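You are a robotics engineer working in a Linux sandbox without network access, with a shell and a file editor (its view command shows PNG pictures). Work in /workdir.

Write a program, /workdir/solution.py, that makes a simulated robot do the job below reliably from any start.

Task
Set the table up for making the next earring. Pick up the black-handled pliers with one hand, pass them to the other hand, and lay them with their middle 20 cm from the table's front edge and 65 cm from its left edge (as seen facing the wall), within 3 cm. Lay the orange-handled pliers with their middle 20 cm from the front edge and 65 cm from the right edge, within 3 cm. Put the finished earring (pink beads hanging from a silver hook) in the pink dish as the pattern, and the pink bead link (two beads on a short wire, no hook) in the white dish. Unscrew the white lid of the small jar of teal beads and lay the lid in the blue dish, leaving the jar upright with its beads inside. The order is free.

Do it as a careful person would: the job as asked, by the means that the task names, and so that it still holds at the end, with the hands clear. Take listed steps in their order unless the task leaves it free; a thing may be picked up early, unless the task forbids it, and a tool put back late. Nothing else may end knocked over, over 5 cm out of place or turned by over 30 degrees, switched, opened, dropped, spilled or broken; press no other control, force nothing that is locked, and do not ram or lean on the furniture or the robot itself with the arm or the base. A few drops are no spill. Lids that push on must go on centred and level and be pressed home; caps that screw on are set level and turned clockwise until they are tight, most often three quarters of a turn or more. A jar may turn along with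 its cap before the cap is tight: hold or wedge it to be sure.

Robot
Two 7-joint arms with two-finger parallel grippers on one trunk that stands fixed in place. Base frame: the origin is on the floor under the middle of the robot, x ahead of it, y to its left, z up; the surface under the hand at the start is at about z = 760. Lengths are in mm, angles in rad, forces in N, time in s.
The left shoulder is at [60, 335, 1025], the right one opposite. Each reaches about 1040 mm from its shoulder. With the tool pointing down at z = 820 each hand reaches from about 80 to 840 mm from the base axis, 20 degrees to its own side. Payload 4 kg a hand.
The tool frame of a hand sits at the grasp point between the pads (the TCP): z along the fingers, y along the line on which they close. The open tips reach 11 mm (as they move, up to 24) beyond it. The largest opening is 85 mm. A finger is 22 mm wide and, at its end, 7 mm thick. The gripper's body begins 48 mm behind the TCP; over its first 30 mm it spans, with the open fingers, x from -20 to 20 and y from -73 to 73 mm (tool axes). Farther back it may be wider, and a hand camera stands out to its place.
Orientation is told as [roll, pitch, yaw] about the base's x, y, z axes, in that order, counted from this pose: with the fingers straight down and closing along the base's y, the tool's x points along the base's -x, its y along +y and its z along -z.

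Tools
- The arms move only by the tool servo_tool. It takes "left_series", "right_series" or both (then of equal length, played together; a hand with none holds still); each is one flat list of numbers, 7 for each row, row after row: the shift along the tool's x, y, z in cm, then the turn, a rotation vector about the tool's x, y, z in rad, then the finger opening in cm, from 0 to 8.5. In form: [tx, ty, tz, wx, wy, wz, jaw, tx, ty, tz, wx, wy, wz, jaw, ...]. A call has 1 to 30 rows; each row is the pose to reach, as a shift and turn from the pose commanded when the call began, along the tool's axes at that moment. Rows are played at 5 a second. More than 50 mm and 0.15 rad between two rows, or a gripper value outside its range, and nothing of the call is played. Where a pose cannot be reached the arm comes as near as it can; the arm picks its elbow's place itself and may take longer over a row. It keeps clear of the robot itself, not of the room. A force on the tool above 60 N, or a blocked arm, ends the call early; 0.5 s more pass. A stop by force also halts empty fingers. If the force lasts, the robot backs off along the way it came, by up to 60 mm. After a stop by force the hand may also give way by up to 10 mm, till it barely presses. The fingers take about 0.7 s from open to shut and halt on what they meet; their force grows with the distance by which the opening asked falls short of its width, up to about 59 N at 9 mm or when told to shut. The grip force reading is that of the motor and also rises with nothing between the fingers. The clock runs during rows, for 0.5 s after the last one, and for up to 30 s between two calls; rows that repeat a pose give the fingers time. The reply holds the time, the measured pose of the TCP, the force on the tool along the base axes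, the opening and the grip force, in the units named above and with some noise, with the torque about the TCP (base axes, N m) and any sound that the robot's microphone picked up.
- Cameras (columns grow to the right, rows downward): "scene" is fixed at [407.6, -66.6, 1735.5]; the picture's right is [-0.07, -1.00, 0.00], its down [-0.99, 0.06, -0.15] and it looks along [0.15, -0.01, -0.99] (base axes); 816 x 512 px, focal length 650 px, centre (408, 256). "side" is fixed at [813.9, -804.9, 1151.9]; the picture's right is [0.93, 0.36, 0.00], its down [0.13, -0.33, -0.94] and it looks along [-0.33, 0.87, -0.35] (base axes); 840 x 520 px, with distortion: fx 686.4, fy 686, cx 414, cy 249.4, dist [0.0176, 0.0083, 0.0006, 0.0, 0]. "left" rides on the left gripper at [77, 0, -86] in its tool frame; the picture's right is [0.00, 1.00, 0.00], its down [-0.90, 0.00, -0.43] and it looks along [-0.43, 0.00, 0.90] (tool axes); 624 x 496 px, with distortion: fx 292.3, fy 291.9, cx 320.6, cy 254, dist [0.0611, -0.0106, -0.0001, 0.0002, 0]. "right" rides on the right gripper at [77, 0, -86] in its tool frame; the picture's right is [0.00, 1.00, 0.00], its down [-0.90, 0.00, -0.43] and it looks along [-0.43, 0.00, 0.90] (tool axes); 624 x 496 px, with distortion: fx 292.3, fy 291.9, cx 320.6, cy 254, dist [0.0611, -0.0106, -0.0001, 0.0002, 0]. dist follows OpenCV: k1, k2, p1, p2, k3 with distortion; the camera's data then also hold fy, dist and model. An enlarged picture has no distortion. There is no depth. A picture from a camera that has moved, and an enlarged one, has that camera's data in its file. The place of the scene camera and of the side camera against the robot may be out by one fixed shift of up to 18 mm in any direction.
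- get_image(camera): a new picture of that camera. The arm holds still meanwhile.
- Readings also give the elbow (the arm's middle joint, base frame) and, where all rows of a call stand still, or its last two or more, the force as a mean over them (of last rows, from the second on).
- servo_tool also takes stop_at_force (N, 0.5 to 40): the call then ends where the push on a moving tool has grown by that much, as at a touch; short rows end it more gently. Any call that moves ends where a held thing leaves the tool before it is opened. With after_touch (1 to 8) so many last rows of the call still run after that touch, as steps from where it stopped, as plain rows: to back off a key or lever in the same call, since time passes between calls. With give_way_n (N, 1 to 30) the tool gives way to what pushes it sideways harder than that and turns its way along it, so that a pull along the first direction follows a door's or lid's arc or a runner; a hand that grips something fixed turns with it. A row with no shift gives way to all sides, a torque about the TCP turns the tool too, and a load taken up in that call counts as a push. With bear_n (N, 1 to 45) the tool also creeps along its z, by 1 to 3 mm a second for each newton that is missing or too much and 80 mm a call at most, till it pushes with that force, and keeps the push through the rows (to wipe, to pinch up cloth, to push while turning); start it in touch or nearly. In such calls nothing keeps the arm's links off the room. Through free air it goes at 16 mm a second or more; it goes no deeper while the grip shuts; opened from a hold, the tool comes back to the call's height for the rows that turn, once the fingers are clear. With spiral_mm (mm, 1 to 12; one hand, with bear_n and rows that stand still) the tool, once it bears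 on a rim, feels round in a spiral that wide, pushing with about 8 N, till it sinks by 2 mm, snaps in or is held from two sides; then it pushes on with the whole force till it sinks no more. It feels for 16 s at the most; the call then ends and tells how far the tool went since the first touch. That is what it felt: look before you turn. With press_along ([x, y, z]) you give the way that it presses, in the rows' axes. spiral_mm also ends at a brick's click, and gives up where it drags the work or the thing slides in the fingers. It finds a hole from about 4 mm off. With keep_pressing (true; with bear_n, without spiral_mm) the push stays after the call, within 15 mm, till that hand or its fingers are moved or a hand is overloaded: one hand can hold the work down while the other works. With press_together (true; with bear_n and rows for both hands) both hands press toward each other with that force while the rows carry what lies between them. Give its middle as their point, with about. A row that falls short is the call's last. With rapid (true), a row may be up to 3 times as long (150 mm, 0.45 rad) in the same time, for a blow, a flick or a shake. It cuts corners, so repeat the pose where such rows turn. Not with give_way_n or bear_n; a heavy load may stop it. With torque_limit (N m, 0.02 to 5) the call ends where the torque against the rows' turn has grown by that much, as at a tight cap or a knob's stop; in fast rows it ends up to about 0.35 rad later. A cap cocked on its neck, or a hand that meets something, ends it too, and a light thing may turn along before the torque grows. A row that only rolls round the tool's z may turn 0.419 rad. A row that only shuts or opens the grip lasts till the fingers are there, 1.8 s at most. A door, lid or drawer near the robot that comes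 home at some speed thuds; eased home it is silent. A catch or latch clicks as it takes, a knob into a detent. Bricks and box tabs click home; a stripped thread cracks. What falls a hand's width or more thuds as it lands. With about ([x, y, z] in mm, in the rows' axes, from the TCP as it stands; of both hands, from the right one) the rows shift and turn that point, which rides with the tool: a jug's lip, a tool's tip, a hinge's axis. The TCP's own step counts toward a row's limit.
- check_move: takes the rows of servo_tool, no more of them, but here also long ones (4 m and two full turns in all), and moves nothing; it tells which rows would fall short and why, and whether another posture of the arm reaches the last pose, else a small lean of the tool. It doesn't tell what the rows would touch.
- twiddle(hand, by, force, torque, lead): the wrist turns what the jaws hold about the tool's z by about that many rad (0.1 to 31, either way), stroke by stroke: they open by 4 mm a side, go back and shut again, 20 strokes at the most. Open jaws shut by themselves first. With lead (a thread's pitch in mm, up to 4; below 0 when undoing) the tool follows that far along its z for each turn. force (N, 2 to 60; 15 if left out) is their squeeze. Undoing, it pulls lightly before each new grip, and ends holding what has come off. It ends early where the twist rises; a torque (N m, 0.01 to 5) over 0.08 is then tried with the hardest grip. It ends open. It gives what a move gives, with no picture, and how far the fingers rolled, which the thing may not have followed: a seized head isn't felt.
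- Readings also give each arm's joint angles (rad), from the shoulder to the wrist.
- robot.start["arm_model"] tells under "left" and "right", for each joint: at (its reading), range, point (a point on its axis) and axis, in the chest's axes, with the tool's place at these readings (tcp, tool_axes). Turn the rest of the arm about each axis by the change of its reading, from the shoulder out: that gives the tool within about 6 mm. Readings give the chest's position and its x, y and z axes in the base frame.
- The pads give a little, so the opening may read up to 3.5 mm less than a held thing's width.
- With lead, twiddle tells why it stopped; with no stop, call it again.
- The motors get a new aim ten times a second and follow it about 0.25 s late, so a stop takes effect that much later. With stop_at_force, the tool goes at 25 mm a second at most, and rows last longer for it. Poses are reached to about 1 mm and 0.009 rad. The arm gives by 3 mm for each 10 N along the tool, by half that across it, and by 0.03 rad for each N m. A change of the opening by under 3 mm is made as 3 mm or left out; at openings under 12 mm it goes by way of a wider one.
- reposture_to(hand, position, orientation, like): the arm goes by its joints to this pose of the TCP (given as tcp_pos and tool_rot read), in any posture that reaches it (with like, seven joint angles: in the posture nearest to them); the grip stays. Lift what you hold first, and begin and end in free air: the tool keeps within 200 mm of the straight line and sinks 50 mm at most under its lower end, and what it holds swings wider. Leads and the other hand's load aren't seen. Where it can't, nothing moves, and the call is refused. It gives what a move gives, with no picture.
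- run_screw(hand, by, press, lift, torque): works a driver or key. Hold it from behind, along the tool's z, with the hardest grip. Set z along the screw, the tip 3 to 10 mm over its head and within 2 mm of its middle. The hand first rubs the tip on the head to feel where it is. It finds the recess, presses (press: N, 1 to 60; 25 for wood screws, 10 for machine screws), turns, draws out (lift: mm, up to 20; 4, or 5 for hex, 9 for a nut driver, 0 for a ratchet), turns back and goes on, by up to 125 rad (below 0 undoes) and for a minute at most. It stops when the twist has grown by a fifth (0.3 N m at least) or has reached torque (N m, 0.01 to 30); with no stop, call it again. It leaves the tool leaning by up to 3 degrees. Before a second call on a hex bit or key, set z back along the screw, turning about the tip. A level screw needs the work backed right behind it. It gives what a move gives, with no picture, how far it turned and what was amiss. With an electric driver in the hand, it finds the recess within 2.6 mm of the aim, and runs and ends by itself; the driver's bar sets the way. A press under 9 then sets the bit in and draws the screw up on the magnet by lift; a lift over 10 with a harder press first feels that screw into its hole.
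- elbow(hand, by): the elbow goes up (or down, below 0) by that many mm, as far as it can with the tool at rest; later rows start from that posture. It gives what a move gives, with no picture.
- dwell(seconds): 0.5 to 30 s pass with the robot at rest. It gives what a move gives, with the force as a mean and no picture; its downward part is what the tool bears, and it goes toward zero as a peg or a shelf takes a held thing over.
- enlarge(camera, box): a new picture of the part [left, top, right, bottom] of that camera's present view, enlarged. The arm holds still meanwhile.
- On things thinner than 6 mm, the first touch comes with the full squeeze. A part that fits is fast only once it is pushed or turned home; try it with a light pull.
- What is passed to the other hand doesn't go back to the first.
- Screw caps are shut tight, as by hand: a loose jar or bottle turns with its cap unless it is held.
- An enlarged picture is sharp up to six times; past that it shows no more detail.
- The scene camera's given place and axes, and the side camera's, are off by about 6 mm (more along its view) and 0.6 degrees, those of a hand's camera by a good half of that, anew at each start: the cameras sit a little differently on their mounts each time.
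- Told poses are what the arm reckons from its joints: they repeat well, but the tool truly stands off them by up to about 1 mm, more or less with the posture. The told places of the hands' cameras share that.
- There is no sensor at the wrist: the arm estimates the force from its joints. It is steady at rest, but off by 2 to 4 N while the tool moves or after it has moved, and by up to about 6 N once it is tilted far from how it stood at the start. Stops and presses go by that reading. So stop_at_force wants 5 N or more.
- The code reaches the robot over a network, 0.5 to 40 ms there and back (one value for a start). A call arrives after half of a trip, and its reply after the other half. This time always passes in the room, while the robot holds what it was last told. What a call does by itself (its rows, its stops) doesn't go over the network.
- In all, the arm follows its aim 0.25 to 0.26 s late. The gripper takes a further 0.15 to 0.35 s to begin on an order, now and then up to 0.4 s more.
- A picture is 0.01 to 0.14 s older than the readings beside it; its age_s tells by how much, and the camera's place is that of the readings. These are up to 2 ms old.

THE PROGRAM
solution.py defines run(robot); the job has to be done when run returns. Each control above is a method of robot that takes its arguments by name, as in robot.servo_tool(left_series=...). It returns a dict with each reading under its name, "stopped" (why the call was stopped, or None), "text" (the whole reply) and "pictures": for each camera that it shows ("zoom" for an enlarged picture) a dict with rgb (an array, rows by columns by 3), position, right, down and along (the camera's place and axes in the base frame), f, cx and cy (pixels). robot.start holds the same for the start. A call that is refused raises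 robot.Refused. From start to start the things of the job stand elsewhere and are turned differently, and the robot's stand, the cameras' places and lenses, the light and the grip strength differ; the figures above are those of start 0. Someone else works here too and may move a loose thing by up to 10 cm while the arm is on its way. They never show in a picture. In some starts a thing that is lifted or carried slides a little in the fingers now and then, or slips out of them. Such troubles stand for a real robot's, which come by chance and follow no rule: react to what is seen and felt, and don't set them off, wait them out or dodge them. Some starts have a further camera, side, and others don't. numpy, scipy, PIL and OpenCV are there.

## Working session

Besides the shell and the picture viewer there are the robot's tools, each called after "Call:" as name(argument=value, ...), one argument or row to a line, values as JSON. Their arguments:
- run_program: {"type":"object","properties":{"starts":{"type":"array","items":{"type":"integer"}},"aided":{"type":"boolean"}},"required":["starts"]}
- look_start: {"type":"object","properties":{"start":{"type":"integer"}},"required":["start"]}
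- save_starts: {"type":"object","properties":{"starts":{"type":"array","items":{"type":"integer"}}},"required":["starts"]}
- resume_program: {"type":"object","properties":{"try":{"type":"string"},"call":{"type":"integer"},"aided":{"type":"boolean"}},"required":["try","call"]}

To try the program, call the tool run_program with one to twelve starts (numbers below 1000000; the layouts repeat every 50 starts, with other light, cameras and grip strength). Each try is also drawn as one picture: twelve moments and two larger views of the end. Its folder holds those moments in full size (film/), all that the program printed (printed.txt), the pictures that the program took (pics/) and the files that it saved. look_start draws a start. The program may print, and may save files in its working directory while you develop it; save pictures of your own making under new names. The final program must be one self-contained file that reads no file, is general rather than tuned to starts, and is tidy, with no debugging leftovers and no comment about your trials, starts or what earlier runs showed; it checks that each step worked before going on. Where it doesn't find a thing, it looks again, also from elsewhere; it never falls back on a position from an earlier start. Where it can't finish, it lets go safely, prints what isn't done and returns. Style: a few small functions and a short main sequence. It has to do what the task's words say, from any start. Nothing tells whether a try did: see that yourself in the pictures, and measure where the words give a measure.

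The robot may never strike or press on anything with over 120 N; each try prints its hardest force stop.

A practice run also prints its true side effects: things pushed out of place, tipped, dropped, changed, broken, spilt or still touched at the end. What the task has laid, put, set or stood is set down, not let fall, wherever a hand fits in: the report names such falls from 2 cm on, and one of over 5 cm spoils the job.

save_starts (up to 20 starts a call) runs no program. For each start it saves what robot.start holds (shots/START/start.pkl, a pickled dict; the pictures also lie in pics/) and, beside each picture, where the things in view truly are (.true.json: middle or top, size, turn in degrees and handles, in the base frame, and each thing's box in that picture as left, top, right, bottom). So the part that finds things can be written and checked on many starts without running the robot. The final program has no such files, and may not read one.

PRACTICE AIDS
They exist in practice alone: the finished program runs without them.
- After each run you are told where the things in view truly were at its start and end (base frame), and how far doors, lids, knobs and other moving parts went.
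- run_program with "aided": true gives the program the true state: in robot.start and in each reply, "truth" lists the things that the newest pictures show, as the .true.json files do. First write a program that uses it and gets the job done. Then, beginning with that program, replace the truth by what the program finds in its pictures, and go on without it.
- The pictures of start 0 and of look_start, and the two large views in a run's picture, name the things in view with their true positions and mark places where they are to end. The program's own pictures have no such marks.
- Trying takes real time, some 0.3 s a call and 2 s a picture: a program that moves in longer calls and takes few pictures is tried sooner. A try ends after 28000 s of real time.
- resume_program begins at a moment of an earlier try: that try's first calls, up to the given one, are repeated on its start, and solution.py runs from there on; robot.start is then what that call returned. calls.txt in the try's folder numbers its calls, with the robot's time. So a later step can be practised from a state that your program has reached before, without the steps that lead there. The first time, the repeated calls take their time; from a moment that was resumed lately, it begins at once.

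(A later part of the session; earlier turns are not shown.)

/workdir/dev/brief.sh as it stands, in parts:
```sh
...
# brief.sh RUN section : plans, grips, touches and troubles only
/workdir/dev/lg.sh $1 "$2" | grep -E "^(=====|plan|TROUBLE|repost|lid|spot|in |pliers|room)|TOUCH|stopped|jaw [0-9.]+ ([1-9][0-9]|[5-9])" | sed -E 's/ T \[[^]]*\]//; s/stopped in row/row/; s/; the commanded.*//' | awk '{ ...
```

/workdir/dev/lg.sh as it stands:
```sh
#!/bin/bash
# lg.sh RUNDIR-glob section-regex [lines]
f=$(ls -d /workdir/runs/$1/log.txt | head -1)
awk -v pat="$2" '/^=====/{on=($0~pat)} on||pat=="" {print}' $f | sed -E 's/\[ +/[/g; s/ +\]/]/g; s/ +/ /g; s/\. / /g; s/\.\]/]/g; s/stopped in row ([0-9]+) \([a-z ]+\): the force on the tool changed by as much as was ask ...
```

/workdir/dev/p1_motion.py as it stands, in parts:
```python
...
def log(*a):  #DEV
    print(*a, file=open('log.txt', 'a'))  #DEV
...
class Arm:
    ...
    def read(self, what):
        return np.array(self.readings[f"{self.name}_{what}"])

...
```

```bash
cd /workdir; for s in 7 16 2 17 24; do echo "## $s"; W=400 dev/lg.sh 014_start$s "" | grep -v "^pic\|^glance\|^check" | sed -E 's/ T \[[^]]*\]//; s/; the commanded.*//' | grep -m2 -B6 "^TROUBLE" | grep -v "^spot.*\[\]" | cut -c1-150 | head -16; done;  W=170 dev/lg.sh 014_start14 "" | grep -E "=====|blue dish" | sed -E "s/.*'blue dish', (\[[^]]*\]).*/B \1/; s/.*'blue dish': (\[[^]]*\]).*/stock \1/" | grep -v "^spot" | uniq | cut -c1-30 | tr '\n' ';'; grep -c detour runs/014*/log.txt
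```

```text
## 7
 137.7 right [434 -262.6 870.3] [0.8 0.2 0.3] [91 20 0] F [-1.4 -1.8 1.6] jaw 85.3 0.0 [-0.63 0.86 2.21] 
 141.1 right [562.7 -202.1 870.4] [-0.2 0.1 0.4] [15 20 -0] F [0.6 0.6 0.2] jaw 85.3 0.0 [-0.82 0.53 0.75] 
 143.3 right [745.2 -202.6 868.8] [0.4 -0.4 -1.2] [11 31 0] F [-0.9 -1.4 0] jaw 85.3 0.2 [-0.96 0.52 0.75] 
TROUBLE the earring was not found
--
 205.4 right [433.3 -263.2 870.1] [0.1 -0.4 0.1] [91 20 0] F [0.1 0.8 1.2] jaw 85.3 0.0 [0.25 0.71 1.36] 
 209.0 right [562.5 -202.4 869.4] [-0.4 -0.2 -0.6] [15 20 -1] F [-0.9 -2 0] jaw 85.3 0.0 [0.48 0.42 -0.38] 
 211.0 right [745.2 -202.9 869.9] [0.4 -0.7 -0.1] [11 31 0] F [-2.3 -0.7 0.7] jaw 85.3 0.0 [1.02 0.52 -0.72] 
TROUBLE the earring was not found
## 16
plan 0.59 right [-54.3 23.8 -0] [-0.36 0.55 10 26] [704.5 91.4] 86
 121.0 right [675.2 36.3 870.8] [-0.3 0.4 -0.7] [65 31 0] F [0.4 2.1 2.2] jaw 25.9 0.0 [0.8 0.77 0.26] 
 121.9 right [675.7 36.4 826.1] [0.2 0.5 0.1] [65 31 0] F [-0.8 1.5 1.6] jaw 25.9 0.1 [0.83 0.68 0.26] 
 125.5 right [676.4 35 787.7] [0.9 -0.9 7.4] [65 31 0] F [-1 -1.4 3] jaw 25.7 0.0 [0.87 0.62 0.24] TOUCH 15 
 126.5 right [676.4 34.9 787.8] [0 -0.1 -0.7] [65 31 0] F [-0.5 -1.1 2.4] jaw 25.9 0.0 [0.87 0.62 0.24] 
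 128.2 right [676.5 34.7 788.1] [0.1 -0.2 0.3] [65 31 0] F [0.2 -1.9 2.4] jaw 1.7 0.1 [0.87 0.62 0.24] 
TROUBLE the fingers closed on nothing
--
 304.9 right [579.3 -98.7 837.5] [-0.6 -0.3 0.1] [91 34 -0] F [0.2 0.4 0.8] jaw 56.9 0.0 [0.44 0.76 1.1] 
 306.9 right [580.1 -98.6 837.8] [0.8 0.1 0.3] [91 35 -0] F [2.3 -0.2 1.4] jaw 43.9 51.6 [0.44 0.75 1.1] 
 309.3 right [584.2 -96.4 838.5] [-0.2 -0.3 0.7] [148 34 1] F [1 0.1 1.1] jaw 43.9 52.7 [0.56 1.75 2.01] 
 312.0 right [584.8 -95.5 851.3] [0.6 0.9 -1.2] [149 34 1] F [0.6 0.1 0.1] jaw 43.9 51.8 [0.55 1.78 2.01] 
 313.1 right [597.8 -104.3 896.5] [-1.7 -0.2 0.5] [149 34 1] F [0.4 1.2 0.2] jaw 43.9 51.8 [0.54 1.93 2.06] 
 315.2 right [624.4 -152.1 895.3] [-28.4 47.5 -1.2] [148 34 0] F [-0.2 1.4 0.5] jaw 43.9 51.7 [0.06 2.05 2.29] 
TROUBLE the hand fell short
## 2
plan 0.49 right [-57.8 25.1 -0] [-0.36 0.3 10 26] [545.9 -24.9] 86
 131.0 right [517.4 -77.6 871.9] [-0.8 0.2 0.4] [65 17 0] F [0.6 0.7 1] jaw 25.6 0.1 [1.82 -1.35 -1.41] 
 131.9 right [518.7 -78.3 826.2] [0.5 -0.5 0.2] [65 17 0] F [-0.3 1.9 0.3] jaw 25.6 0.0 [1.73 -1.3 -1.34] 
 134.3 right [518.8 -77.9 797.1] [0.6 -0.1 16.8] [65 17 0] F [0.5 0.7 1.5] jaw 25.6 0.2 [1.67 -1.27 -1.31] TOUCH 9 
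 135.2 right [518.6 -76.5 796.9] [-0.2 1.4 -1] [65 17 0] F [1.3 0.9 0.7] jaw 25.6 0.0 [1.67 -1.27 -1.31] 
 137.0 right [518.4 -76.7 797] [-0.2 -0.2 0.1] [65 17 0] F [1.3 0.8 0.4] jaw 3.2 0.0 [1.67 -1.27 -1.31] 
TROUBLE the fingers closed on nothing
## 17
plan 3.41 left [0.3 -3.1 0] [2.39 0.15 5.7 21.5] [659.1 58.5] 164
 40.1 left [663.3 54.6 870.3] [-0.1 -0.7 -0.3] [-59 9 -0] F [-1.1 0 0.9] jaw 21.2 0.1 [0.49 1.16 0.37] 
 41.1 left [663.4 55.9 825.4] [0 0.6 -0] [-59 9 -0] F [0.1 -0.7 0.3] jaw 21.2 0.1 [0.53 1.07 0.35] 
 44.9 left [664.1 55.7 787.8] [0.7 0.4 8.1] [-59 8 -0] F [-0.6 0 1.4] jaw 21.2 0.0 [0.55 1 0.34] TOUCH 16 
 45.8 left [664.2 55.6 787.9] [0.1 -0.1 -0.4] [-59 9 -0] F [-0.4 -0.1 0.8] jaw 21.2 0.1 [0.55 1 0.34] 
 47.8 left [663.8 54.5 790.2] [-0.4 -1.1 2.3] [-59 9 -0] F [-2.3 0 2.9] jaw 0.0 48.7 [0.55 1 0.34] 
TROUBLE the fingers closed on nothing
## 24
 128.5 right [698.9 -48.7 871.1] [-0.3 0.7 -0.4] [65 17 -0] F [1.3 0.2 0.7] jaw 26.0 0.1 [0.82 1.16 0.39] 
 129.6 right [698.8 -49.1 825.4] [-0.4 0.3 -0.6] [65 17 -0] F [0.9 -0.9 2.1] jaw 26.0 0.0 [0.84 1.07 0.38] 
 133.7 right [699.9 -50.3 786.1] [0.7 -0.9 5.8] [65 17 -0] F [-0.3 -0.1 3.9] jaw 26.0 0.2 [0.88 1.01 0.36] TOUCH 17 
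 134.6 right [700 -50.2 786.1] [0.1 0.1 -0.8] [65 17 -0] F [0 -0.1 3.1] jaw 26.0 0.2 [0.88 1.01 0.36] 
 136.3 right [699.8 -50.2 787.3] [-0.2 0 1.2] [65 17 -0] F [0.3 0 2.4] jaw 11.2 53.7 [0.88 1.01 0.36] 
 137.5 right [698.7 -49.2 871.8] [-1.1 1 -0.5] [65 17 -0] F [0.6 1.1 1.8] jaw 2.0 0.2 [0.8 1.15 0.4] stopped in row 4 (right hand): the held thing lef
TROUBLE stopped in row 4 (right hand): the held thing left the tool
stock [450.0, 259.0];===== put the earring in the p;===== put the bead link in the;===== lay the orange pliers;===== pass and lay the black p;B [454.3, 259.5];B [453.6, 258.7];B [391.8, 291.0];B [391.2, 291.1];B [392.4, 290.1];B [391.9, 290.0];===== unscrew the lid and lay ;B [391.7, 291.3];B [391.3, 290.9];B [391.3, 290.2];===== put the earring in the p;===== put the bead link in the;===== lay the orange pliers;===== pass and lay the black p;===== unscrew the lid and lay ;B [391.1, 290.0];runs/014_start0/log.txt:0
runs/014_start1/log.txt:0
runs/014_start14/log.txt:0
runs/014_start16/log.txt:0
runs/014_start17/log.txt:1
runs/014_start19/log.txt:1
runs/014_start2/log.txt:0
runs/014_start23/log.txt:2
runs/014_start24/log.txt:0
runs/014_start7/log.txt:4
```

```bash
cd /workdir; W=400 dev/lg.sh 014_start7 "earring" | grep -v "^check" | sed -E 's/ T \[[^]]*\]//; s/; the commanded.*//' | head -48 | grep -v "^pic" | cut -c1-165; for s in 16 2; do dev/lg.sh 014_start$s orange | grep -E "^spot orange|^TROUBLE" | head -4; done
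```

```text
===== put the earring in the pink dish
 33.2 left [782.2 276.4 868.7] [0.1 1 -1.3] [-5 31 0] F [0.4 -2.1 -1.5] jaw 85.3 0.0 [0.57 0.47 -0.42] 
glance left [890 266] []
spot earring [([895.8, 270.9], -57, 0.88)]
plan 2.48 left [-4.2 -0.6 0] [0.5 0.65 5.7 19] [895.8 270.9] -57
 35.5 left [783.9 334.1 870.4] [0.5 -0.2 0.4] [-29 38 -0] F [-1.3 0.9 -0.3] jaw 85.3 0.1 [0.6 0.48 0.27] 
glance left [896 271] []
spot earring [([895.9, 271.4], -55, 0.84)]
plan 2.63 left [-4.2 -0.6 0] [0.5 0.65 5.7 19] [895.9 271.4] -55
 37.9 left [857.4 276.6 870.4] [-0.4 -0.4 -0.5] [-27 37 0] F [0.3 -0.2 -1.4] jaw 18.7 0.0 [0.59 0.59 0.21] 
 38.9 left [879.8 276.5 826.6] [-0.4 -0.5 0.7] [-27 37 0] F [-1.6 -0.3 -0.1] jaw 18.7 0.0 [0.59 0.58 0.26] 
 43.0 left [887.8 277.6 785.8] [0.1 0.6 5.6] [-27 37 0] F [-0.4 -0.4 2.1] jaw 18.7 0.1 [0.59 0.55 0.28] TOUCH 17 
 43.9 left [888 277.5 785.9] [0.2 -0.1 -0.3] [-27 37 0] F [-0.1 -0.5 1.3] jaw 18.7 0.1 [0.59 0.55 0.28] 
 45.4 left [887.8 277.4 785.9] [-0.2 -0.1 0] [-27 37 0] F [0 -0.4 0.4] jaw 6.8 60.1 [0.59 0.55 0.28] 
 46.7 left [857.7 277.6 871.5] [-0.1 0.2 0.6] [-27 37 0] F [-0.8 0.8 -1.1] jaw 6.8 59.3 [0.56 0.59 0.23] 
plan 1.08 left [-4.2 -0.6 0] [0.5 0.55 5.7 19] [710.3 -108.2] -105
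 49.5 left [685.4 1.2 872.2] [0.3 -0.5 -0.8] [-77 32 0] F [-0.3 -0.4 1.8] jaw 6.8 60.3 [0.57 0.87 0.7] 
glance left [709 -113] [('pink dish', [710.8, -107.3], 0.59)]
spot pink dish [([710.8, -107.3], 0, 0.59)]
plan 0.99 left [-4.2 -0.6 0] [0.5 0.55 5.7 19] [710.8 -102.3] -90
 52.4 left [708.7 -94.8 874.1] [0.1 0.4 -0.3] [-61 32 -0] F [-1.4 0 0.1] jaw 6.8 59.8 [0.61 0.78 0.3] 
 54.0 left [708.5 -95.8 830.4] [-0.1 -0.6 1] [-61 31 -0] F [0.4 -0.3 1.5] jaw 6.8 59.9 [0.62 0.71 0.3] 
 57.7 left [708.9 -95 791.8] [0.3 0.2 8.1] [-61 32 -0] F [0.4 0.7 1.2] jaw 1.3 0.1 [0.63 0.63 0.3] TOUCH 16 
 58.6 left [708.3 -94.6 792.1] [-0.6 0.4 -0.3] [-61 31 -0] F [-0.6 0.6 0.8] jaw 2.1 0.1 [0.63 0.64 0.3] 
 60.1 left [708.4 -94.4 793.2] [0.1 0.2 1.1] [-61 31 -0] F [-1 0.5 -0.2] jaw 18.7 0.1 [0.63 0.64 0.3] 
 61.4 left [708 -94.2 877.9] [-0.4 0.2 -0.3] [-61 31 -0] F [-1.9 -0.4 1.5] jaw 18.7 0.1 [0.57 0.79 0.32] 
 63.6 left [644 -61.4 869.1] [0.4 0.2 -0.9] [-34 20 0] F [-1.3 -1.3 0.4] jaw 85.3 0.1 [0.56 0.81 -0.34] 
glance left [711 -107] [('pink dish', [714.1, -109.9], 0.64)]
spot pink dish [([714.1, -109.9], 0, 0.64)]
in dish []
 65.2 left [643.2 -57.7 870.1] [-0.1 -0.8 0.1] [-34 20 0] F [-1.4 0.3 1.7] jaw 85.3 0.1 [0.58 0.83 -0.35] 
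glance left [711 -102] [('pink dish', [713.6, -109.2], 0.64)]
spot earring []
 70.0 left [429.7 570.7 1037.4] [-0.3 0.7 -2.6] [69 25 -0] F [-1.4 -0.1 0.1] jaw 85.3 0.0 [0.38 0.9 -1.03] 
 75.6 left [608.9 253.4 869.6] [0.8 0.8 -0.4] [-9 20 0] F [-0.1 -0.1 -0.8] jaw 85.3 0.0 [0.43 0.48 -0.36] 
glance left [688 240] []
spot orange pliers [([703.1, 89.6], 86, 0.89)]
spot orange pliers [([704.5, 91.4], 86, 0.88)]
TROUBLE the fingers closed on nothing
spot orange pliers [([639.0, 120.8], 143, 0.89)]
spot orange pliers [([549.7, -27.9], 86, 0.9)]
spot orange pliers [([545.9, -24.9], 86, 0.86)]
TROUBLE the fingers closed on nothing
spot orange pliers [([492.0, -19.0], 77, 0.9)]
```

```bash
cd /workdir; python - <<'E'
import re,numpy as np
true={0:((567,157),(558,-53),(750,50)),1:((457,268),(457,50),(650,150)),7:((439,253),(458,49),(650,150)),16:((569,256),(557,55),(750,150)),19:((428,191),(459,1),(650,100)),23:((500,209),(505,-2),(700,100)),2:((462,145),(459,-49),(650,50)),14:((451,210),(456,-3),(650,100)),24:((543,124),(553,-57),(750,50)),17:((452,215),(448,-1),(650,100))}
for s,(b,o,T) in true.items():
    t=open(f'runs/014_start{s}/log.txt').read()
    out=[]
    for n,p,m in (('black',b,(-33,-20)),('orange',o,(-26,-10))):
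        x,y,a=map(float,re.findall(r'spot %s pliers \[\(\[([-\d.]+), ([-\d.]+)\], ([-\d]+)'%n,t)[-1]); a=np.radians(a)
        e=np.array([x+m[0]*np.cos(a)-m[1]*np.sin(a),y+m[0]*np.sin(a)+m[1]*np.cos(a)])-p
        out.append(e.round(1))
    c=[np.array([float(v) for v in k.split()]) for k in re.findall(r'corner -?1 \[([^]]*)\]',t)]
    print(s,*out,'corner err',(c[1]-T-[-400,750]).round(1),(c[3]-T-[-400,-750]).round(1),[round(float(v)) for v in re.findall(r'pliers off by (\S+)',t)])
E
```

```text
0 [-4.3  0.4] [-2.7 -1.1] corner err [ 0.5 -0.5] [2. 1.] [7, 18, 7, 17]
1 [-0.4  0.1] [-2.3 -3. ] corner err [ 1.5 -1.5] [0. 0.] [5, 22, 5, 22]
7 [-0.6 -0. ] [-3.2 -0.8] corner err [ 1.5 -1.5] [1.5 0. ] [7, 24, 6, 79, 80, 16]
16 [-1.  -1.1] [ 0.4 -2.5] corner err [ 0.5 -1.5] [0.5 0. ] [5, 19, 7, 19]
19 [-1.3  2. ] [-2.7 -0.9] corner err [ 1.5 -1. ] [0.  0.5] [6, 24, 6, 25]
23 [-0.   0.7] [0.3 3. ] corner err [ 1. -1.] [-0.5  2. ] [7, 11, 8, 11]
2 [0.2 0.9] [-3.5 -0.7] corner err [ 1.5 -0.5] [1.5 1. ] [6, 11, 6, 11]
14 [ 1.2 -0.2] [-1.3 -0.2] corner err [ 3. -1.] [-1.5 -1. ] [5, 11, 6, 11]
24 [0.2 6. ] [-3.4  1.6] corner err [-1.  -0.5] [ 0.5 -0.5] [6, 21, 6, 21]
17 [-1.3  0.1] [-1.5  2.7] corner err [1.5 0.5] [0.  0.5] [10, 14, 11, 15]
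```

```bash
cd /workdir/dev; wc -l p?_*.py; cat p1_motion.py
```

```text
  291 p1_motion.py
   97 p2_vision.py
  208 p3_find.py
  253 p4_bench.py
  194 p5_handle.py
  289 p6_steps.py
 1332 total
"""Sets the table up for the next earring. Lengths in mm, angles in rad, base frame."""
import itertools
from collections import namedtuple

import cv2
import numpy as np
from scipy import ndimage
from scipy.optimize import least_squares, minimize
from scipy.spatial.transform import Rotation

TABLE = 760.0
UP = np.array([0.0, 0.0, 1.0])
UPPER_ARM, FOREARM, WRIST_TO_TCP, TRUNK_CLEARANCE = 420.8, 314.3, 309.5, 150.0
JOINT_LIMITS = np.array([3.05, 2.2, 3.05, 2.53, 3.05, 2.04, 3.05])
FINGERS_DOWN = np.diag([1.0, -1.0, -1.0])
OPEN = 85.0
PAD_CORNER = 4.0
# The wall cabinet overhangs the table from this far behind the front edge, at this height.
CABINET_FRONT, CABINET_BOTTOM = 638.0, 215.0


ONLY = []  #DEV
KEPT = [0]  #DEV
np.set_printoptions(suppress=True, precision=2, linewidth=200)  #DEV
def log(*a):  #DEV
    print(*a, file=open('log.txt', 'a'))  #DEV
def keep(p):  #DEV
    import pickle  #DEV
    KEPT[0] += 1; log('pic', KEPT[0])  #DEV
    q = dict(p, rgb=cv2.imencode('.png', p['rgb'])[1])  #DEV
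    if 'free' in q: q['free'] = cv2.imencode('.png', q['free'])[1]  #DEV
    pickle.dump(q, open('p%03d.pkl' % KEPT[0], 'wb'))  #DEV


class Trouble(Exception):
    """A step went wrong in a way that a fresh look and another try may mend."""


# ---------------------------------------------------------------- geometry

def unit(angle):
    return np.array([np.cos(angle), np.sin(angle)])


def bearing(v):
    return np.arctan2(v[1], v[0])


def wrap(angle):
    return (angle + np.pi) % (2 * np.pi) - np.pi


def placed(points, xy, yaw):
    """Points of a thing's own plane, with the thing at `xy` and turned by `yaw`."""
    return xy + np.asarray(points, float) @ np.array([unit(yaw), unit(yaw + np.pi / 2)])


def along(corners, count):
    """Evenly spaced points on a polyline."""
    corners = np.asarray(corners, float)
    run = np.r_[0, np.cumsum(np.linalg.norm(np.diff(corners, axis=0), axis=1))]
    return np.stack([np.interp(np.linspace(0, run[-1], count), run, c) for c in corners.T], 1)


def above(xy, height):
    """The points at this height over the table."""
    xy = np.asarray(xy, float)[..., :2]
    return np.concatenate([xy, np.broadcast_to(TABLE + height, xy.shape[:-1])[..., None]], -1)


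def attitude(heading, tilt, roll=0.0):
    """Tool axes with the camera's side facing `heading` and the fingers leaning that way by `tilt`."""
    return Rotation.from_euler("ZYX", [heading, -tilt, roll]).as_matrix() @ FINGERS_DOWN


def angles_of(axes):
    return Rotation.from_matrix(axes @ FINGERS_DOWN).as_euler("ZYX") * [1, -1, 1]


def alike(pose, other):
    return np.linalg.norm(pose[0] - other[0]) < 30 and np.abs(pose[1] - other[1]).max() < 0.3


def tip_reach(opening):
    """How far the fingertips stand beyond the TCP."""
    return np.sqrt(57.15 ** 2 - (opening / 2 - 5.6) ** 2) - 32.85


def hand_boxes(opening):
    """The hand as boxes (x, y, z ranges) in the tool frame, from the fingertips back."""
    tip, half = tip_reach(opening), opening / 2
    finger = [[(-11, 11), (half, half + 7), (tip - 38, tip)],
              [(-8, 8), (half + 7, half + 14), (tip - 38, tip - 6)],
              [(-14, 14), (half + 2, half + 31), (tip - 58, tip - 38)],
              [(-19.5, 19.5), (half, half + 13), (tip - 60, tip - 41)],
              [(-19.5, 19.5), (0, half + 8), (-84, tip - 60)],
              [(-10, 10), (half + 8, 62 + half / 4), (-95, tip - 56)]]
    mirrored = [[x, (-y[1], -y[0]), z] for x, y, z in finger]
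    body = [[(-32, 32), (-42, 42), (-103, -63)], [(-54, 38), (-38, 38), (-230, -85)],
            [(38, 99), (-15, 15), (-125, -84)], [(38, 81), (-47, 47), (-166, -140)]]
    return np.array(finger + mirrored + body, float)


def box_points(boxes, count):
    return np.array([list(itertools.product(*np.linspace(b[:, 0], b[:, 1], count, axis=1))) for b in boxes])


# ---------------------------------------------------------------- arms

WRIST = [(-48, 48), (-48, 48), (-360, -230)]
BULK = box_points(np.r_[hand_boxes(OPEN)[-4:], [WRIST]], 3).reshape(-1, 3)


class Arm:
    def __init__(self, robot, name, readings):
        self.robot, self.name, self.readings = robot, name, readings
        self.side = 1 if name == "left" else -1
        self.shoulder = np.array([60.0, 335.0 * self.side, 1025.0])
        self.signs = np.array([-self.side, 1, self.side, 1, self.side, 1, self.side])
        self.jaw = OPEN
        self.mount = np.zeros(4)
        self.load = None
        self.barred = []
        self.cabinet = np.inf

    def read(self, what):
        return np.array(self.readings[f"{self.name}_{what}"])

    @property
    def position(self):
        return self.read("tcp_pos")

    @property
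    def axes(self):
        return Rotation.from_euler("xyz", self.read("tool_rot")).as_matrix() @ np.diag([-1.0, 1.0, -1.0])

    @property
    def pose(self):
        return self.position, self.axes

    def outward(self, point):
        return bearing(point[:2] - self.shoulder[:2])

    def ducked(self, position, axes):
        """The pose, drawn back as far as it takes to keep the hand clear of the wall cabinet."""
        x, _, z = (position + BULK @ axes.T).T
        over = np.max(x - self.cabinet - 2 * np.maximum(TABLE + CABINET_BOTTOM - z, 0), initial=0)
        return position - [over, 0, 0], axes

    def raised(self, position, axes):
        return self.ducked(above(position, max(position[2] - TABLE, 200)), axes)

    def posture(self, position, axes):
        """Joint angles for this pose with the elbow up and far from the limits, and the room left."""
        wrist = position - WRIST_TO_TCP * axes[:, 2]
        span = np.linalg.norm(wrist - self.shoulder)
        barred = any(alike((position, axes), pose) for pose in self.barred)
        if barred or wrist[0] < TRUNK_CLEARANCE or not 330 < span < UPPER_ARM + FOREARM - 8:
            return None, -1.0
        line = (wrist - self.shoulder) / span
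        out = np.cross(UP, line) / np.hypot(*line[:2])
        foot = (span ** 2 + UPPER_ARM ** 2 - FOREARM ** 2) / (2 * span)
        options = []
        for swivel in (0.3, 0.7, -0.1):
            off = np.cos(swivel) * np.cross(line, out) + np.sin(swivel) * self.side * out
            elbow = foot * line + np.sqrt(UPPER_ARM ** 2 - foot ** 2) * off
            upper, fore, hinge = elbow / UPPER_ARM, (span * line - elbow) / FOREARM, np.cross(off, line)
            frames = [np.stack([np.cross(hinge, z), hinge, z], 1) for z in (upper, fore)]
            first, last = Rotation.from_matrix([frames[0], frames[1].T @ axes * [-1, -1, 1]]).as_euler("ZYZ")
            for hand in (last, wrap(last * [1, -1, 1] + [np.pi, 0, np.pi])):
                options.append(np.r_[first, np.arccos(upper @ fore), hand])
        room = [min(np.min(JOINT_LIMITS - np.abs(q)), 0.6) - 0.01 * k for k, q in enumerate(options)]
        return options[int(np.argmax(room))] * self.signs, max(room)

    def pose_at(self, joints):
        joints = joints * self.signs
        upper = Rotation.from_euler("ZYZ", joints[:3])
        fore = upper * Rotation.from_euler("Y", joints[3])
        hand = fore * Rotation.from_euler("ZYZ", joints[4:])
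        reach = upper.apply(UPPER_ARM * UP) + fore.apply(FOREARM * UP) + hand.apply(WRIST_TO_TCP * UP)
        return self.shoulder + reach, hand.as_matrix() * [-1, -1, 1]

    def rows(self, poses):
        """servo_tool's rows for (position, axes, opening) triples."""
        here, axes = self.position, self.axes
        rows, turn = [], np.zeros(3)
        for p, a, jaw in poses:
            short = Rotation.from_matrix(axes.T @ a).as_rotvec()
            long = short * (1 - 2 * np.pi / max(np.linalg.norm(short), 1e-9))
            turn = min(short, long, key=lambda v: np.linalg.norm(v - turn))
            rows += [*(axes.T @ (p - here) / 10), *turn, jaw / 10]
        return {f"{self.name}_series": [float(v) for v in rows]}

    def line(self, position, axes, step, winding=0, start=None):
        """Poses on the straight way to this one, at most `step` apart."""
        origin, first = (start or self.pose)[0], angles_of((start or self.pose)[1])
        turn = wrap(angles_of(axes) - first)
        turn[0] -= 2 * np.pi * winding * np.sign(turn[0])
        count = int(max(np.linalg.norm(position - origin) / step, np.linalg.norm(turn) / 0.13)) + 1
        for count in (count, 2 * count, 4 * count):
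            poses = [(*self.ducked(origin + t * (position - origin), attitude(*(first + t * turn))), self.jaw)
                     for t in np.arange(1, count + 1) / count]
            if np.linalg.norm(np.diff([origin] + [pose[0] for pose in poses], axis=0), axis=1).max() < 46:
                break
        return poses

    def sweep(self, position, axes):
        """Poses on the way that the joints would take, high over the table; it unwinds a twisted wrist."""
        high = self.raised(position, axes)
        here, there = self.read("joint angles"), self.posture(*high)[0]
        if there is None:
            return self.line(position, axes, 40.0)
        poses, error = [self.pose], self.position - self.pose_at(here)[0]
        for t in np.linspace(0, 1, 300):
            p, a = self.pose_at(here + t * (there - here))
            p, a = self.ducked(np.maximum(p + (1 - t) * error, [-np.inf, -np.inf, TABLE + 170]), a)
            if t == 1 or np.linalg.norm(p - poses[-1][0]) > 30 or np.linalg.norm(a - poses[-1][1]) > 0.14:
                poses.append((p, a, self.jaw))
        return poses[1:] + self.line(position, axes, 40.0, start=high)

    def play(self, poses, **options):
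        """Moves through the poses; tells whether a touch that was asked for ended the move."""
        for k in range(0, len(poses), 22):
            reply = self.robot.servo_tool(**self.rows(poses[k:k + 22]), **options)
            self.readings.update(reply)
            log('  %6.1f' % reply['clock'], self.name, self.position.round(1), (self.position - poses[k:k + 22][-1][0]).round(1), np.degrees(angles_of(self.axes)).round(), 'F', self.read('ft_force'), 'T', self.read('torque'), 'jaw', self.read('opening'), self.read('grip_force'), self.read('joint angles')[4:], reply['stopped'] or '', reply.get('sound', ''))  #DEV
            if reply["stopped"] and "as much as was asked" in reply["stopped"]:
                return True
            if reply["stopped"]:
                raise Trouble(reply["stopped"])
        return False

    def move(self, position, axes=None, step=30.0, **options):
        poses = self.line(position, self.axes if axes is None else axes, step)
        touched = self.play(poses + poses[-1:], **options)
        if not touched and np.linalg.norm(self.position - poses[-1][0]) > 8:
            raise Trouble("the hand fell short")
        return touched

    def grip(self, opening):
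        self.jaw = opening
        self.play([(self.position, self.axes, opening)] * 3)

    def holds(self, width):
        return self.read("grip_force") > 8 and max(width - 5, 5) < self.read("opening") < width + min(width / 2, 6)

    def in_reach(self, poses):
        text = self.robot.check_move(**self.rows(poses))["text"]
        if "fall short" in text: log('check', self.name, text)  #DEV
        return "fall short" not in text

    def follow(self, poses, sequel):
        """Takes this way if it is open; tells whether the hand got to its end and can go on from there."""
        if not self.in_reach(poses[::-1][::len(poses) // 20 + 1][::-1] + sequel):
            return False
        self.play(poses + poses[-1:])
        return alike(self.pose, poses[-1]) and (not sequel or self.in_reach(sequel))

    def travel(self, position, axes, then=()):
        """Goes through free air to a pose from which the poses `then` can follow."""
        sequel = [(p, a, self.jaw) for p, a in then]
        middle = (np.array([520.0, 50.0 + 220 * self.side, 990.0]), attitude(0.0, 0.2))
        for attempt in range(3):
            if attempt:
                log('detour', attempt)  #DEV
                self.play(self.line(*self.raised(*self.pose), 40.0))
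                if attempt == 2:
                    self.play(self.sweep(*middle))
                if self.follow(self.sweep(position, axes), sequel):
                    return
            if any(self.follow(self.line(position, axes, 40.0, winding), sequel) for winding in (0, 1)):
                return
        self.barred.append((position, axes))
        raise Trouble("a pose is out of reach")

    def lower(self, position):
        """Goes down till it touches; gives how far above `position` that was."""
        if self.position[2] > position[2] + 45:
            self.play(self.line(position + 40 * UP, self.axes, 30.0))
        quick = self.line(position + 6 * UP, self.axes, 4.5)
        slow = [(position + height * UP, self.axes, self.jaw) for height in np.arange(4.7, -6, -1.3)]
        self.play(quick + slow, stop_at_force=6)
        return self.position[2] - position[2]

    def rise(self, by):
        poses = self.line(self.position + by * UP, self.axes, 30.0)
        self.play(poses + poses[-1:])

    def solids(self):
        boxes = hand_boxes(self.read("opening")) + [-1.0, 1.0]
        return list(self.position + box_points(boxes, 4) @ self.axes.T)
```

```bash
cd /workdir/dev; cat p5_handle.py
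```

```text
# ---------------------------------------------------------------- taking and putting

# A way to hold a thing: the pads' lowest corner in the thing's own frame, the hand's heading against the
# thing's yaw, its tilt, the width between the pads, and the opening with which the hand comes and goes.
Hold = namedtuple("Hold", "corner turn tilt width opening")
# A hand with such a hold, with the thing at `xy`, turned by `yaw` and `lift` over the table.
Plan = namedtuple("Plan", "cost arm hold xy yaw lift")
YAWS = np.linspace(-np.pi, np.pi, 24, endpoint=False)


def hand_pose(hold, xy, yaw, lift):
    axes = attitude(yaw + hold.turn, hold.tilt)
    corner = above(placed(hold.corner[:2], xy, yaw), lift + hold.corner[2])
    return corner - axes @ [-11, 0, tip_reach(hold.width)], axes


def bead_holds(name):
    """Beads are taken by the one away from the hook, just ahead of the pads' corner; the steeper, the surer."""
    tilts = np.arange(0.15, 1.0, 0.1)
    leans = list(zip(tilts, np.interp(tilts, [0.15, 0.35, 0.55, 0.95], [4.5, 2.5, 1.5, 0.8])))
    for end, skew in itertools.product((0, np.pi), (0, 0.25, -0.25, 0.5, -0.5, 0.75, -0.75)):
        for tilt, ahead in leans + [(0.0, 17.0 if name == "earring" and not end else 5.0)]:
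            corner = (*([-3, 0] - ahead * unit(end + skew)), 0)
            yield 0.5 * tilt + 3 * tilt ** 2 + 1.2 * abs(skew), Hold(corner, end + skew, tilt, 5.7, 14 + 10 * abs(skew))


def handle_hold(name, side, index, toward_nose, tilt, depth=0.0):
    """Pliers are taken by one handle."""
    handle = PLIERS[name].handle * [1, side] - [0, side * (name == "orange pliers")]
    turn = bearing(handle[index - 1] - handle[index + 1]) + np.pi * (not toward_nose)
    return Hold((*(handle[index] - (0.75 - tilt) * 15 * unit(turn)), -depth), turn, tilt, 10.0, 26.0)


def pliers_holds(name):
    for side, index, toward_nose, tilt in itertools.product((1, -1), (8, 10), (True, False), (0.3, 0.55, 0.75)):
        yield 0.4 * tilt, handle_hold(name, side, index, toward_nose, tilt)


def outline(name):
    """Points that cover a thing, in its own plane."""
    if name in PLIERS:
        half = along([(PLIERS[name].nose, 5), (0, 0), *PLIERS[name].handle], 40)
        lines = np.concatenate([half, half * [1, -1]])
    else:
        lines = np.concatenate([unit(YAWS).T * radius for radius in (6, 17)])
    return np.concatenate([lines + 5 * unit(angle) for angle in YAWS[::4]])


def carried_solids(arm):
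    if arm.load is None:
        return []
    name, hold = arm.load
    position, axes = hand_pose(hold, np.zeros(2), 0.0, 0.0)
    cube = np.array(list(itertools.product((-5, 5), (-5, 5), (-3, 14))))
    points = above(outline(name), 0)[:, None] + cube
    return list(arm.position + (points - position) @ axes @ arm.axes.T)


def approach(plan):
    """The poses to look from, to hover at and to work at."""
    position, axes = hand_pose(*plan[2:])
    point = above(placed(plan.hold.corner[:2], plan.xy, plan.yaw), plan.lift)
    sight = sight_pose(point, attitude(plan.yaw + plan.hold.turn, min(plan.hold.tilt, 0.75)))
    return plan.arm.ducked(*sight), plan.arm.ducked(position + CARRY * UP, axes), (position, axes)


def choose(bench, plans, inertia):
    """The cheapest plan within reach, counting what the hand would come near and how far it has to turn."""
    crowding = bench.ground.crowding(plans[0].xy, bench.places)
    points = {opening: box_points(hand_boxes(opening), 7).reshape(-1, 3) for opening in {p.hold.opening for p in plans}}

    def cost(plan):
        position, axes = hand_pose(*plan[2:])
        heading = plan.yaw + plan.hold.turn
        awkward = 0.08 * wrap(heading - plan.arm.outward(position)) ** 2
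        sight = approach(plan)[0]
        shift = inertia * (not alike(sight, plan.arm.pose)) + min(np.linalg.norm(sight[0] - plan.arm.position) / 2000, 0.2)
        blocked = 2 * sum(alike((position, axes), pose) for pose in bench.blocked)
        return plan.cost + awkward + shift + blocked + crowding(position + points[plan.hold.opening] @ axes.T)

    for plan in sorted((p._replace(cost=cost(p)) for p in plans), key=lambda p: p.cost):
        position, axes = hand_pose(*plan[2:])
        clear = np.allclose(plan.arm.ducked(position + 20 * UP, axes)[0][:2], position[:2])
        if clear and all(plan.arm.posture(*pose)[1] > 0.12 for pose in approach(plan)):
            log('plan %.2f' % plan.cost, plan.arm.name, np.round(plan.hold.corner, 1), np.round(plan.hold[1:], 2), np.round(plan.xy, 1), round(np.degrees(plan.yaw)))  #DEV
            return plan
    raise Trouble("no way to reach it")


def line_up(bench, plans, watched):
    """Plans, looks again from the planned approach, and plans anew, till the plan stands; then hovers."""
    for attempt in range(5):
        plan = choose(bench, plans(), inertia=0.6 * attempt)
        sight, hover, work = approach(plan)
        if attempt and alike(sight, plan.arm.pose):
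            plan.arm.jaw = plan.arm.jaw if plan.arm.load else plan.hold.opening
            plan.arm.move(*hover)
            return plan
        bench.bring(plan.arm, sight, then=[hover, work])
        if watched is None:
            bench.glance(plan.arm, plan.xy)
        elif not bench.spot(plan.arm, watched, bench.places[watched].xy):
            bench.find(watched, [plan.arm] if plan.arm.load else None)
    raise Trouble("things keep moving")


def close_on(arm, width):
    arm.grip(max(width - 9, 2.5))
    if not arm.holds(width):
        raise Trouble("the fingers closed on nothing")


def pick(bench, name, holds, arm_costs):
    """Takes the thing from the table; gives the arm that has it."""
    def plans():
        seen = bench.places[name]
        return [Plan(cost + extra, arm, hold, seen.xy, seen.yaw, 0.0)
                for cost, hold in holds for arm, extra in arm_costs.items()]

    plan = line_up(bench, plans, name)
    arm, hold = plan.arm, plan.hold
    growth = tip_reach(hold.width) - tip_reach(hold.opening)
    height = arm.lower(hand_pose(*plan[2:])[0] - growth * UP)
    if height > 2:
        bench.blocked.append(hand_pose(*plan[2:]))
    if height > 14:
        raise Trouble("something is in the way")
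    arm.rise(growth + 0.3)
    close_on(arm, hold.width)
    arm.load = (name, hold)
    bench.ground.erase(placed(outline(name), plan.xy, plan.yaw))
    arm.rise(CARRY)
    return arm


def release(bench, plan):
    arm, (name, _) = plan.arm, plan.arm.load
    arm.load = None
    arm.grip(plan.hold.opening)
    bench.places[name] = Seen(plan.xy, plan.yaw, 1.0)
    arm.rise(CARRY)


def set_down(bench, plan):
    """Lowers the load till it or the fingers touch, and lets go there."""
    dangling = 12 * (plan.arm.load[0] == "earring")
    if plan.arm.lower(hand_pose(*plan[2:])[0]) > 12 + dangling:
        raise Trouble("something is in the way")
    plan.arm.rise(0.6)
    release(bench, plan)


def miss(name, xy, yaw, goal):
    """How far the thing's middle is from the goal, at the most."""
    middles = PLIERS[name].middles if name in PLIERS else [(0, 0)]
    return np.linalg.norm(placed(middles, xy, yaw) - goal, axis=1).max()


def layings(bench, name, goal, slack):
    """Poses (cost, xy, yaw) that bring the thing's middle to within `slack` of the goal."""
    crowding = bench.ground.crowding(goal, bench.places)
    middle, points = PLIERS[name].middles.mean(0) if name in PLIERS else np.zeros(2), outline(name)
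    for yaw, *offset in itertools.product(YAWS, *[np.linspace(-slack, slack, 11)] * 2):
        xy = goal + placed(offset - middle, 0, yaw)
        share = miss(name, xy, yaw, goal) / slack
        if share <= 1:
            yield 0.7 * share ** 3 + 2 * crowding(above(placed(points, xy, yaw), 0)), xy, yaw


def lay(bench, arm, goal, slack, dearest=np.inf):
    """Lays the arm's load on free table at the goal."""
    name, hold = arm.load
    hold, lift = hold._replace(opening=hold.width + 9), max(-hold.corner[2], 0)
    plan = line_up(bench, lambda: [Plan(cost, arm, hold, xy, yaw, lift)
                                   for cost, xy, yaw in layings(bench, name, goal, slack)], None)
    if plan.cost > dearest:
        raise Trouble("with this hold there is no room for the hand")
    set_down(bench, plan)


def set_aside(bench, arm):
    """Lays the arm's load where both hands can reach it."""
    lay(bench, arm, bench.table_point(260, 760, 1), 90)


def over_dish(bench, arm, dish, lift, middle=(0, 0)):
    """Brings the arm's load over the middle of a dish."""
    _, hold = arm.load
    holds = [hold._replace(tilt=tilt) for tilt in {hold.tilt, 0.15, 0.35, 0.55, 0.75}]
    return line_up(bench, lambda: [
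        Plan(2 * abs(h.tilt - hold.tilt), arm, h, bench.places[dish].xy - placed(middle, 0, yaw), yaw, lift)
        for h in holds for yaw in YAWS], dish)
```

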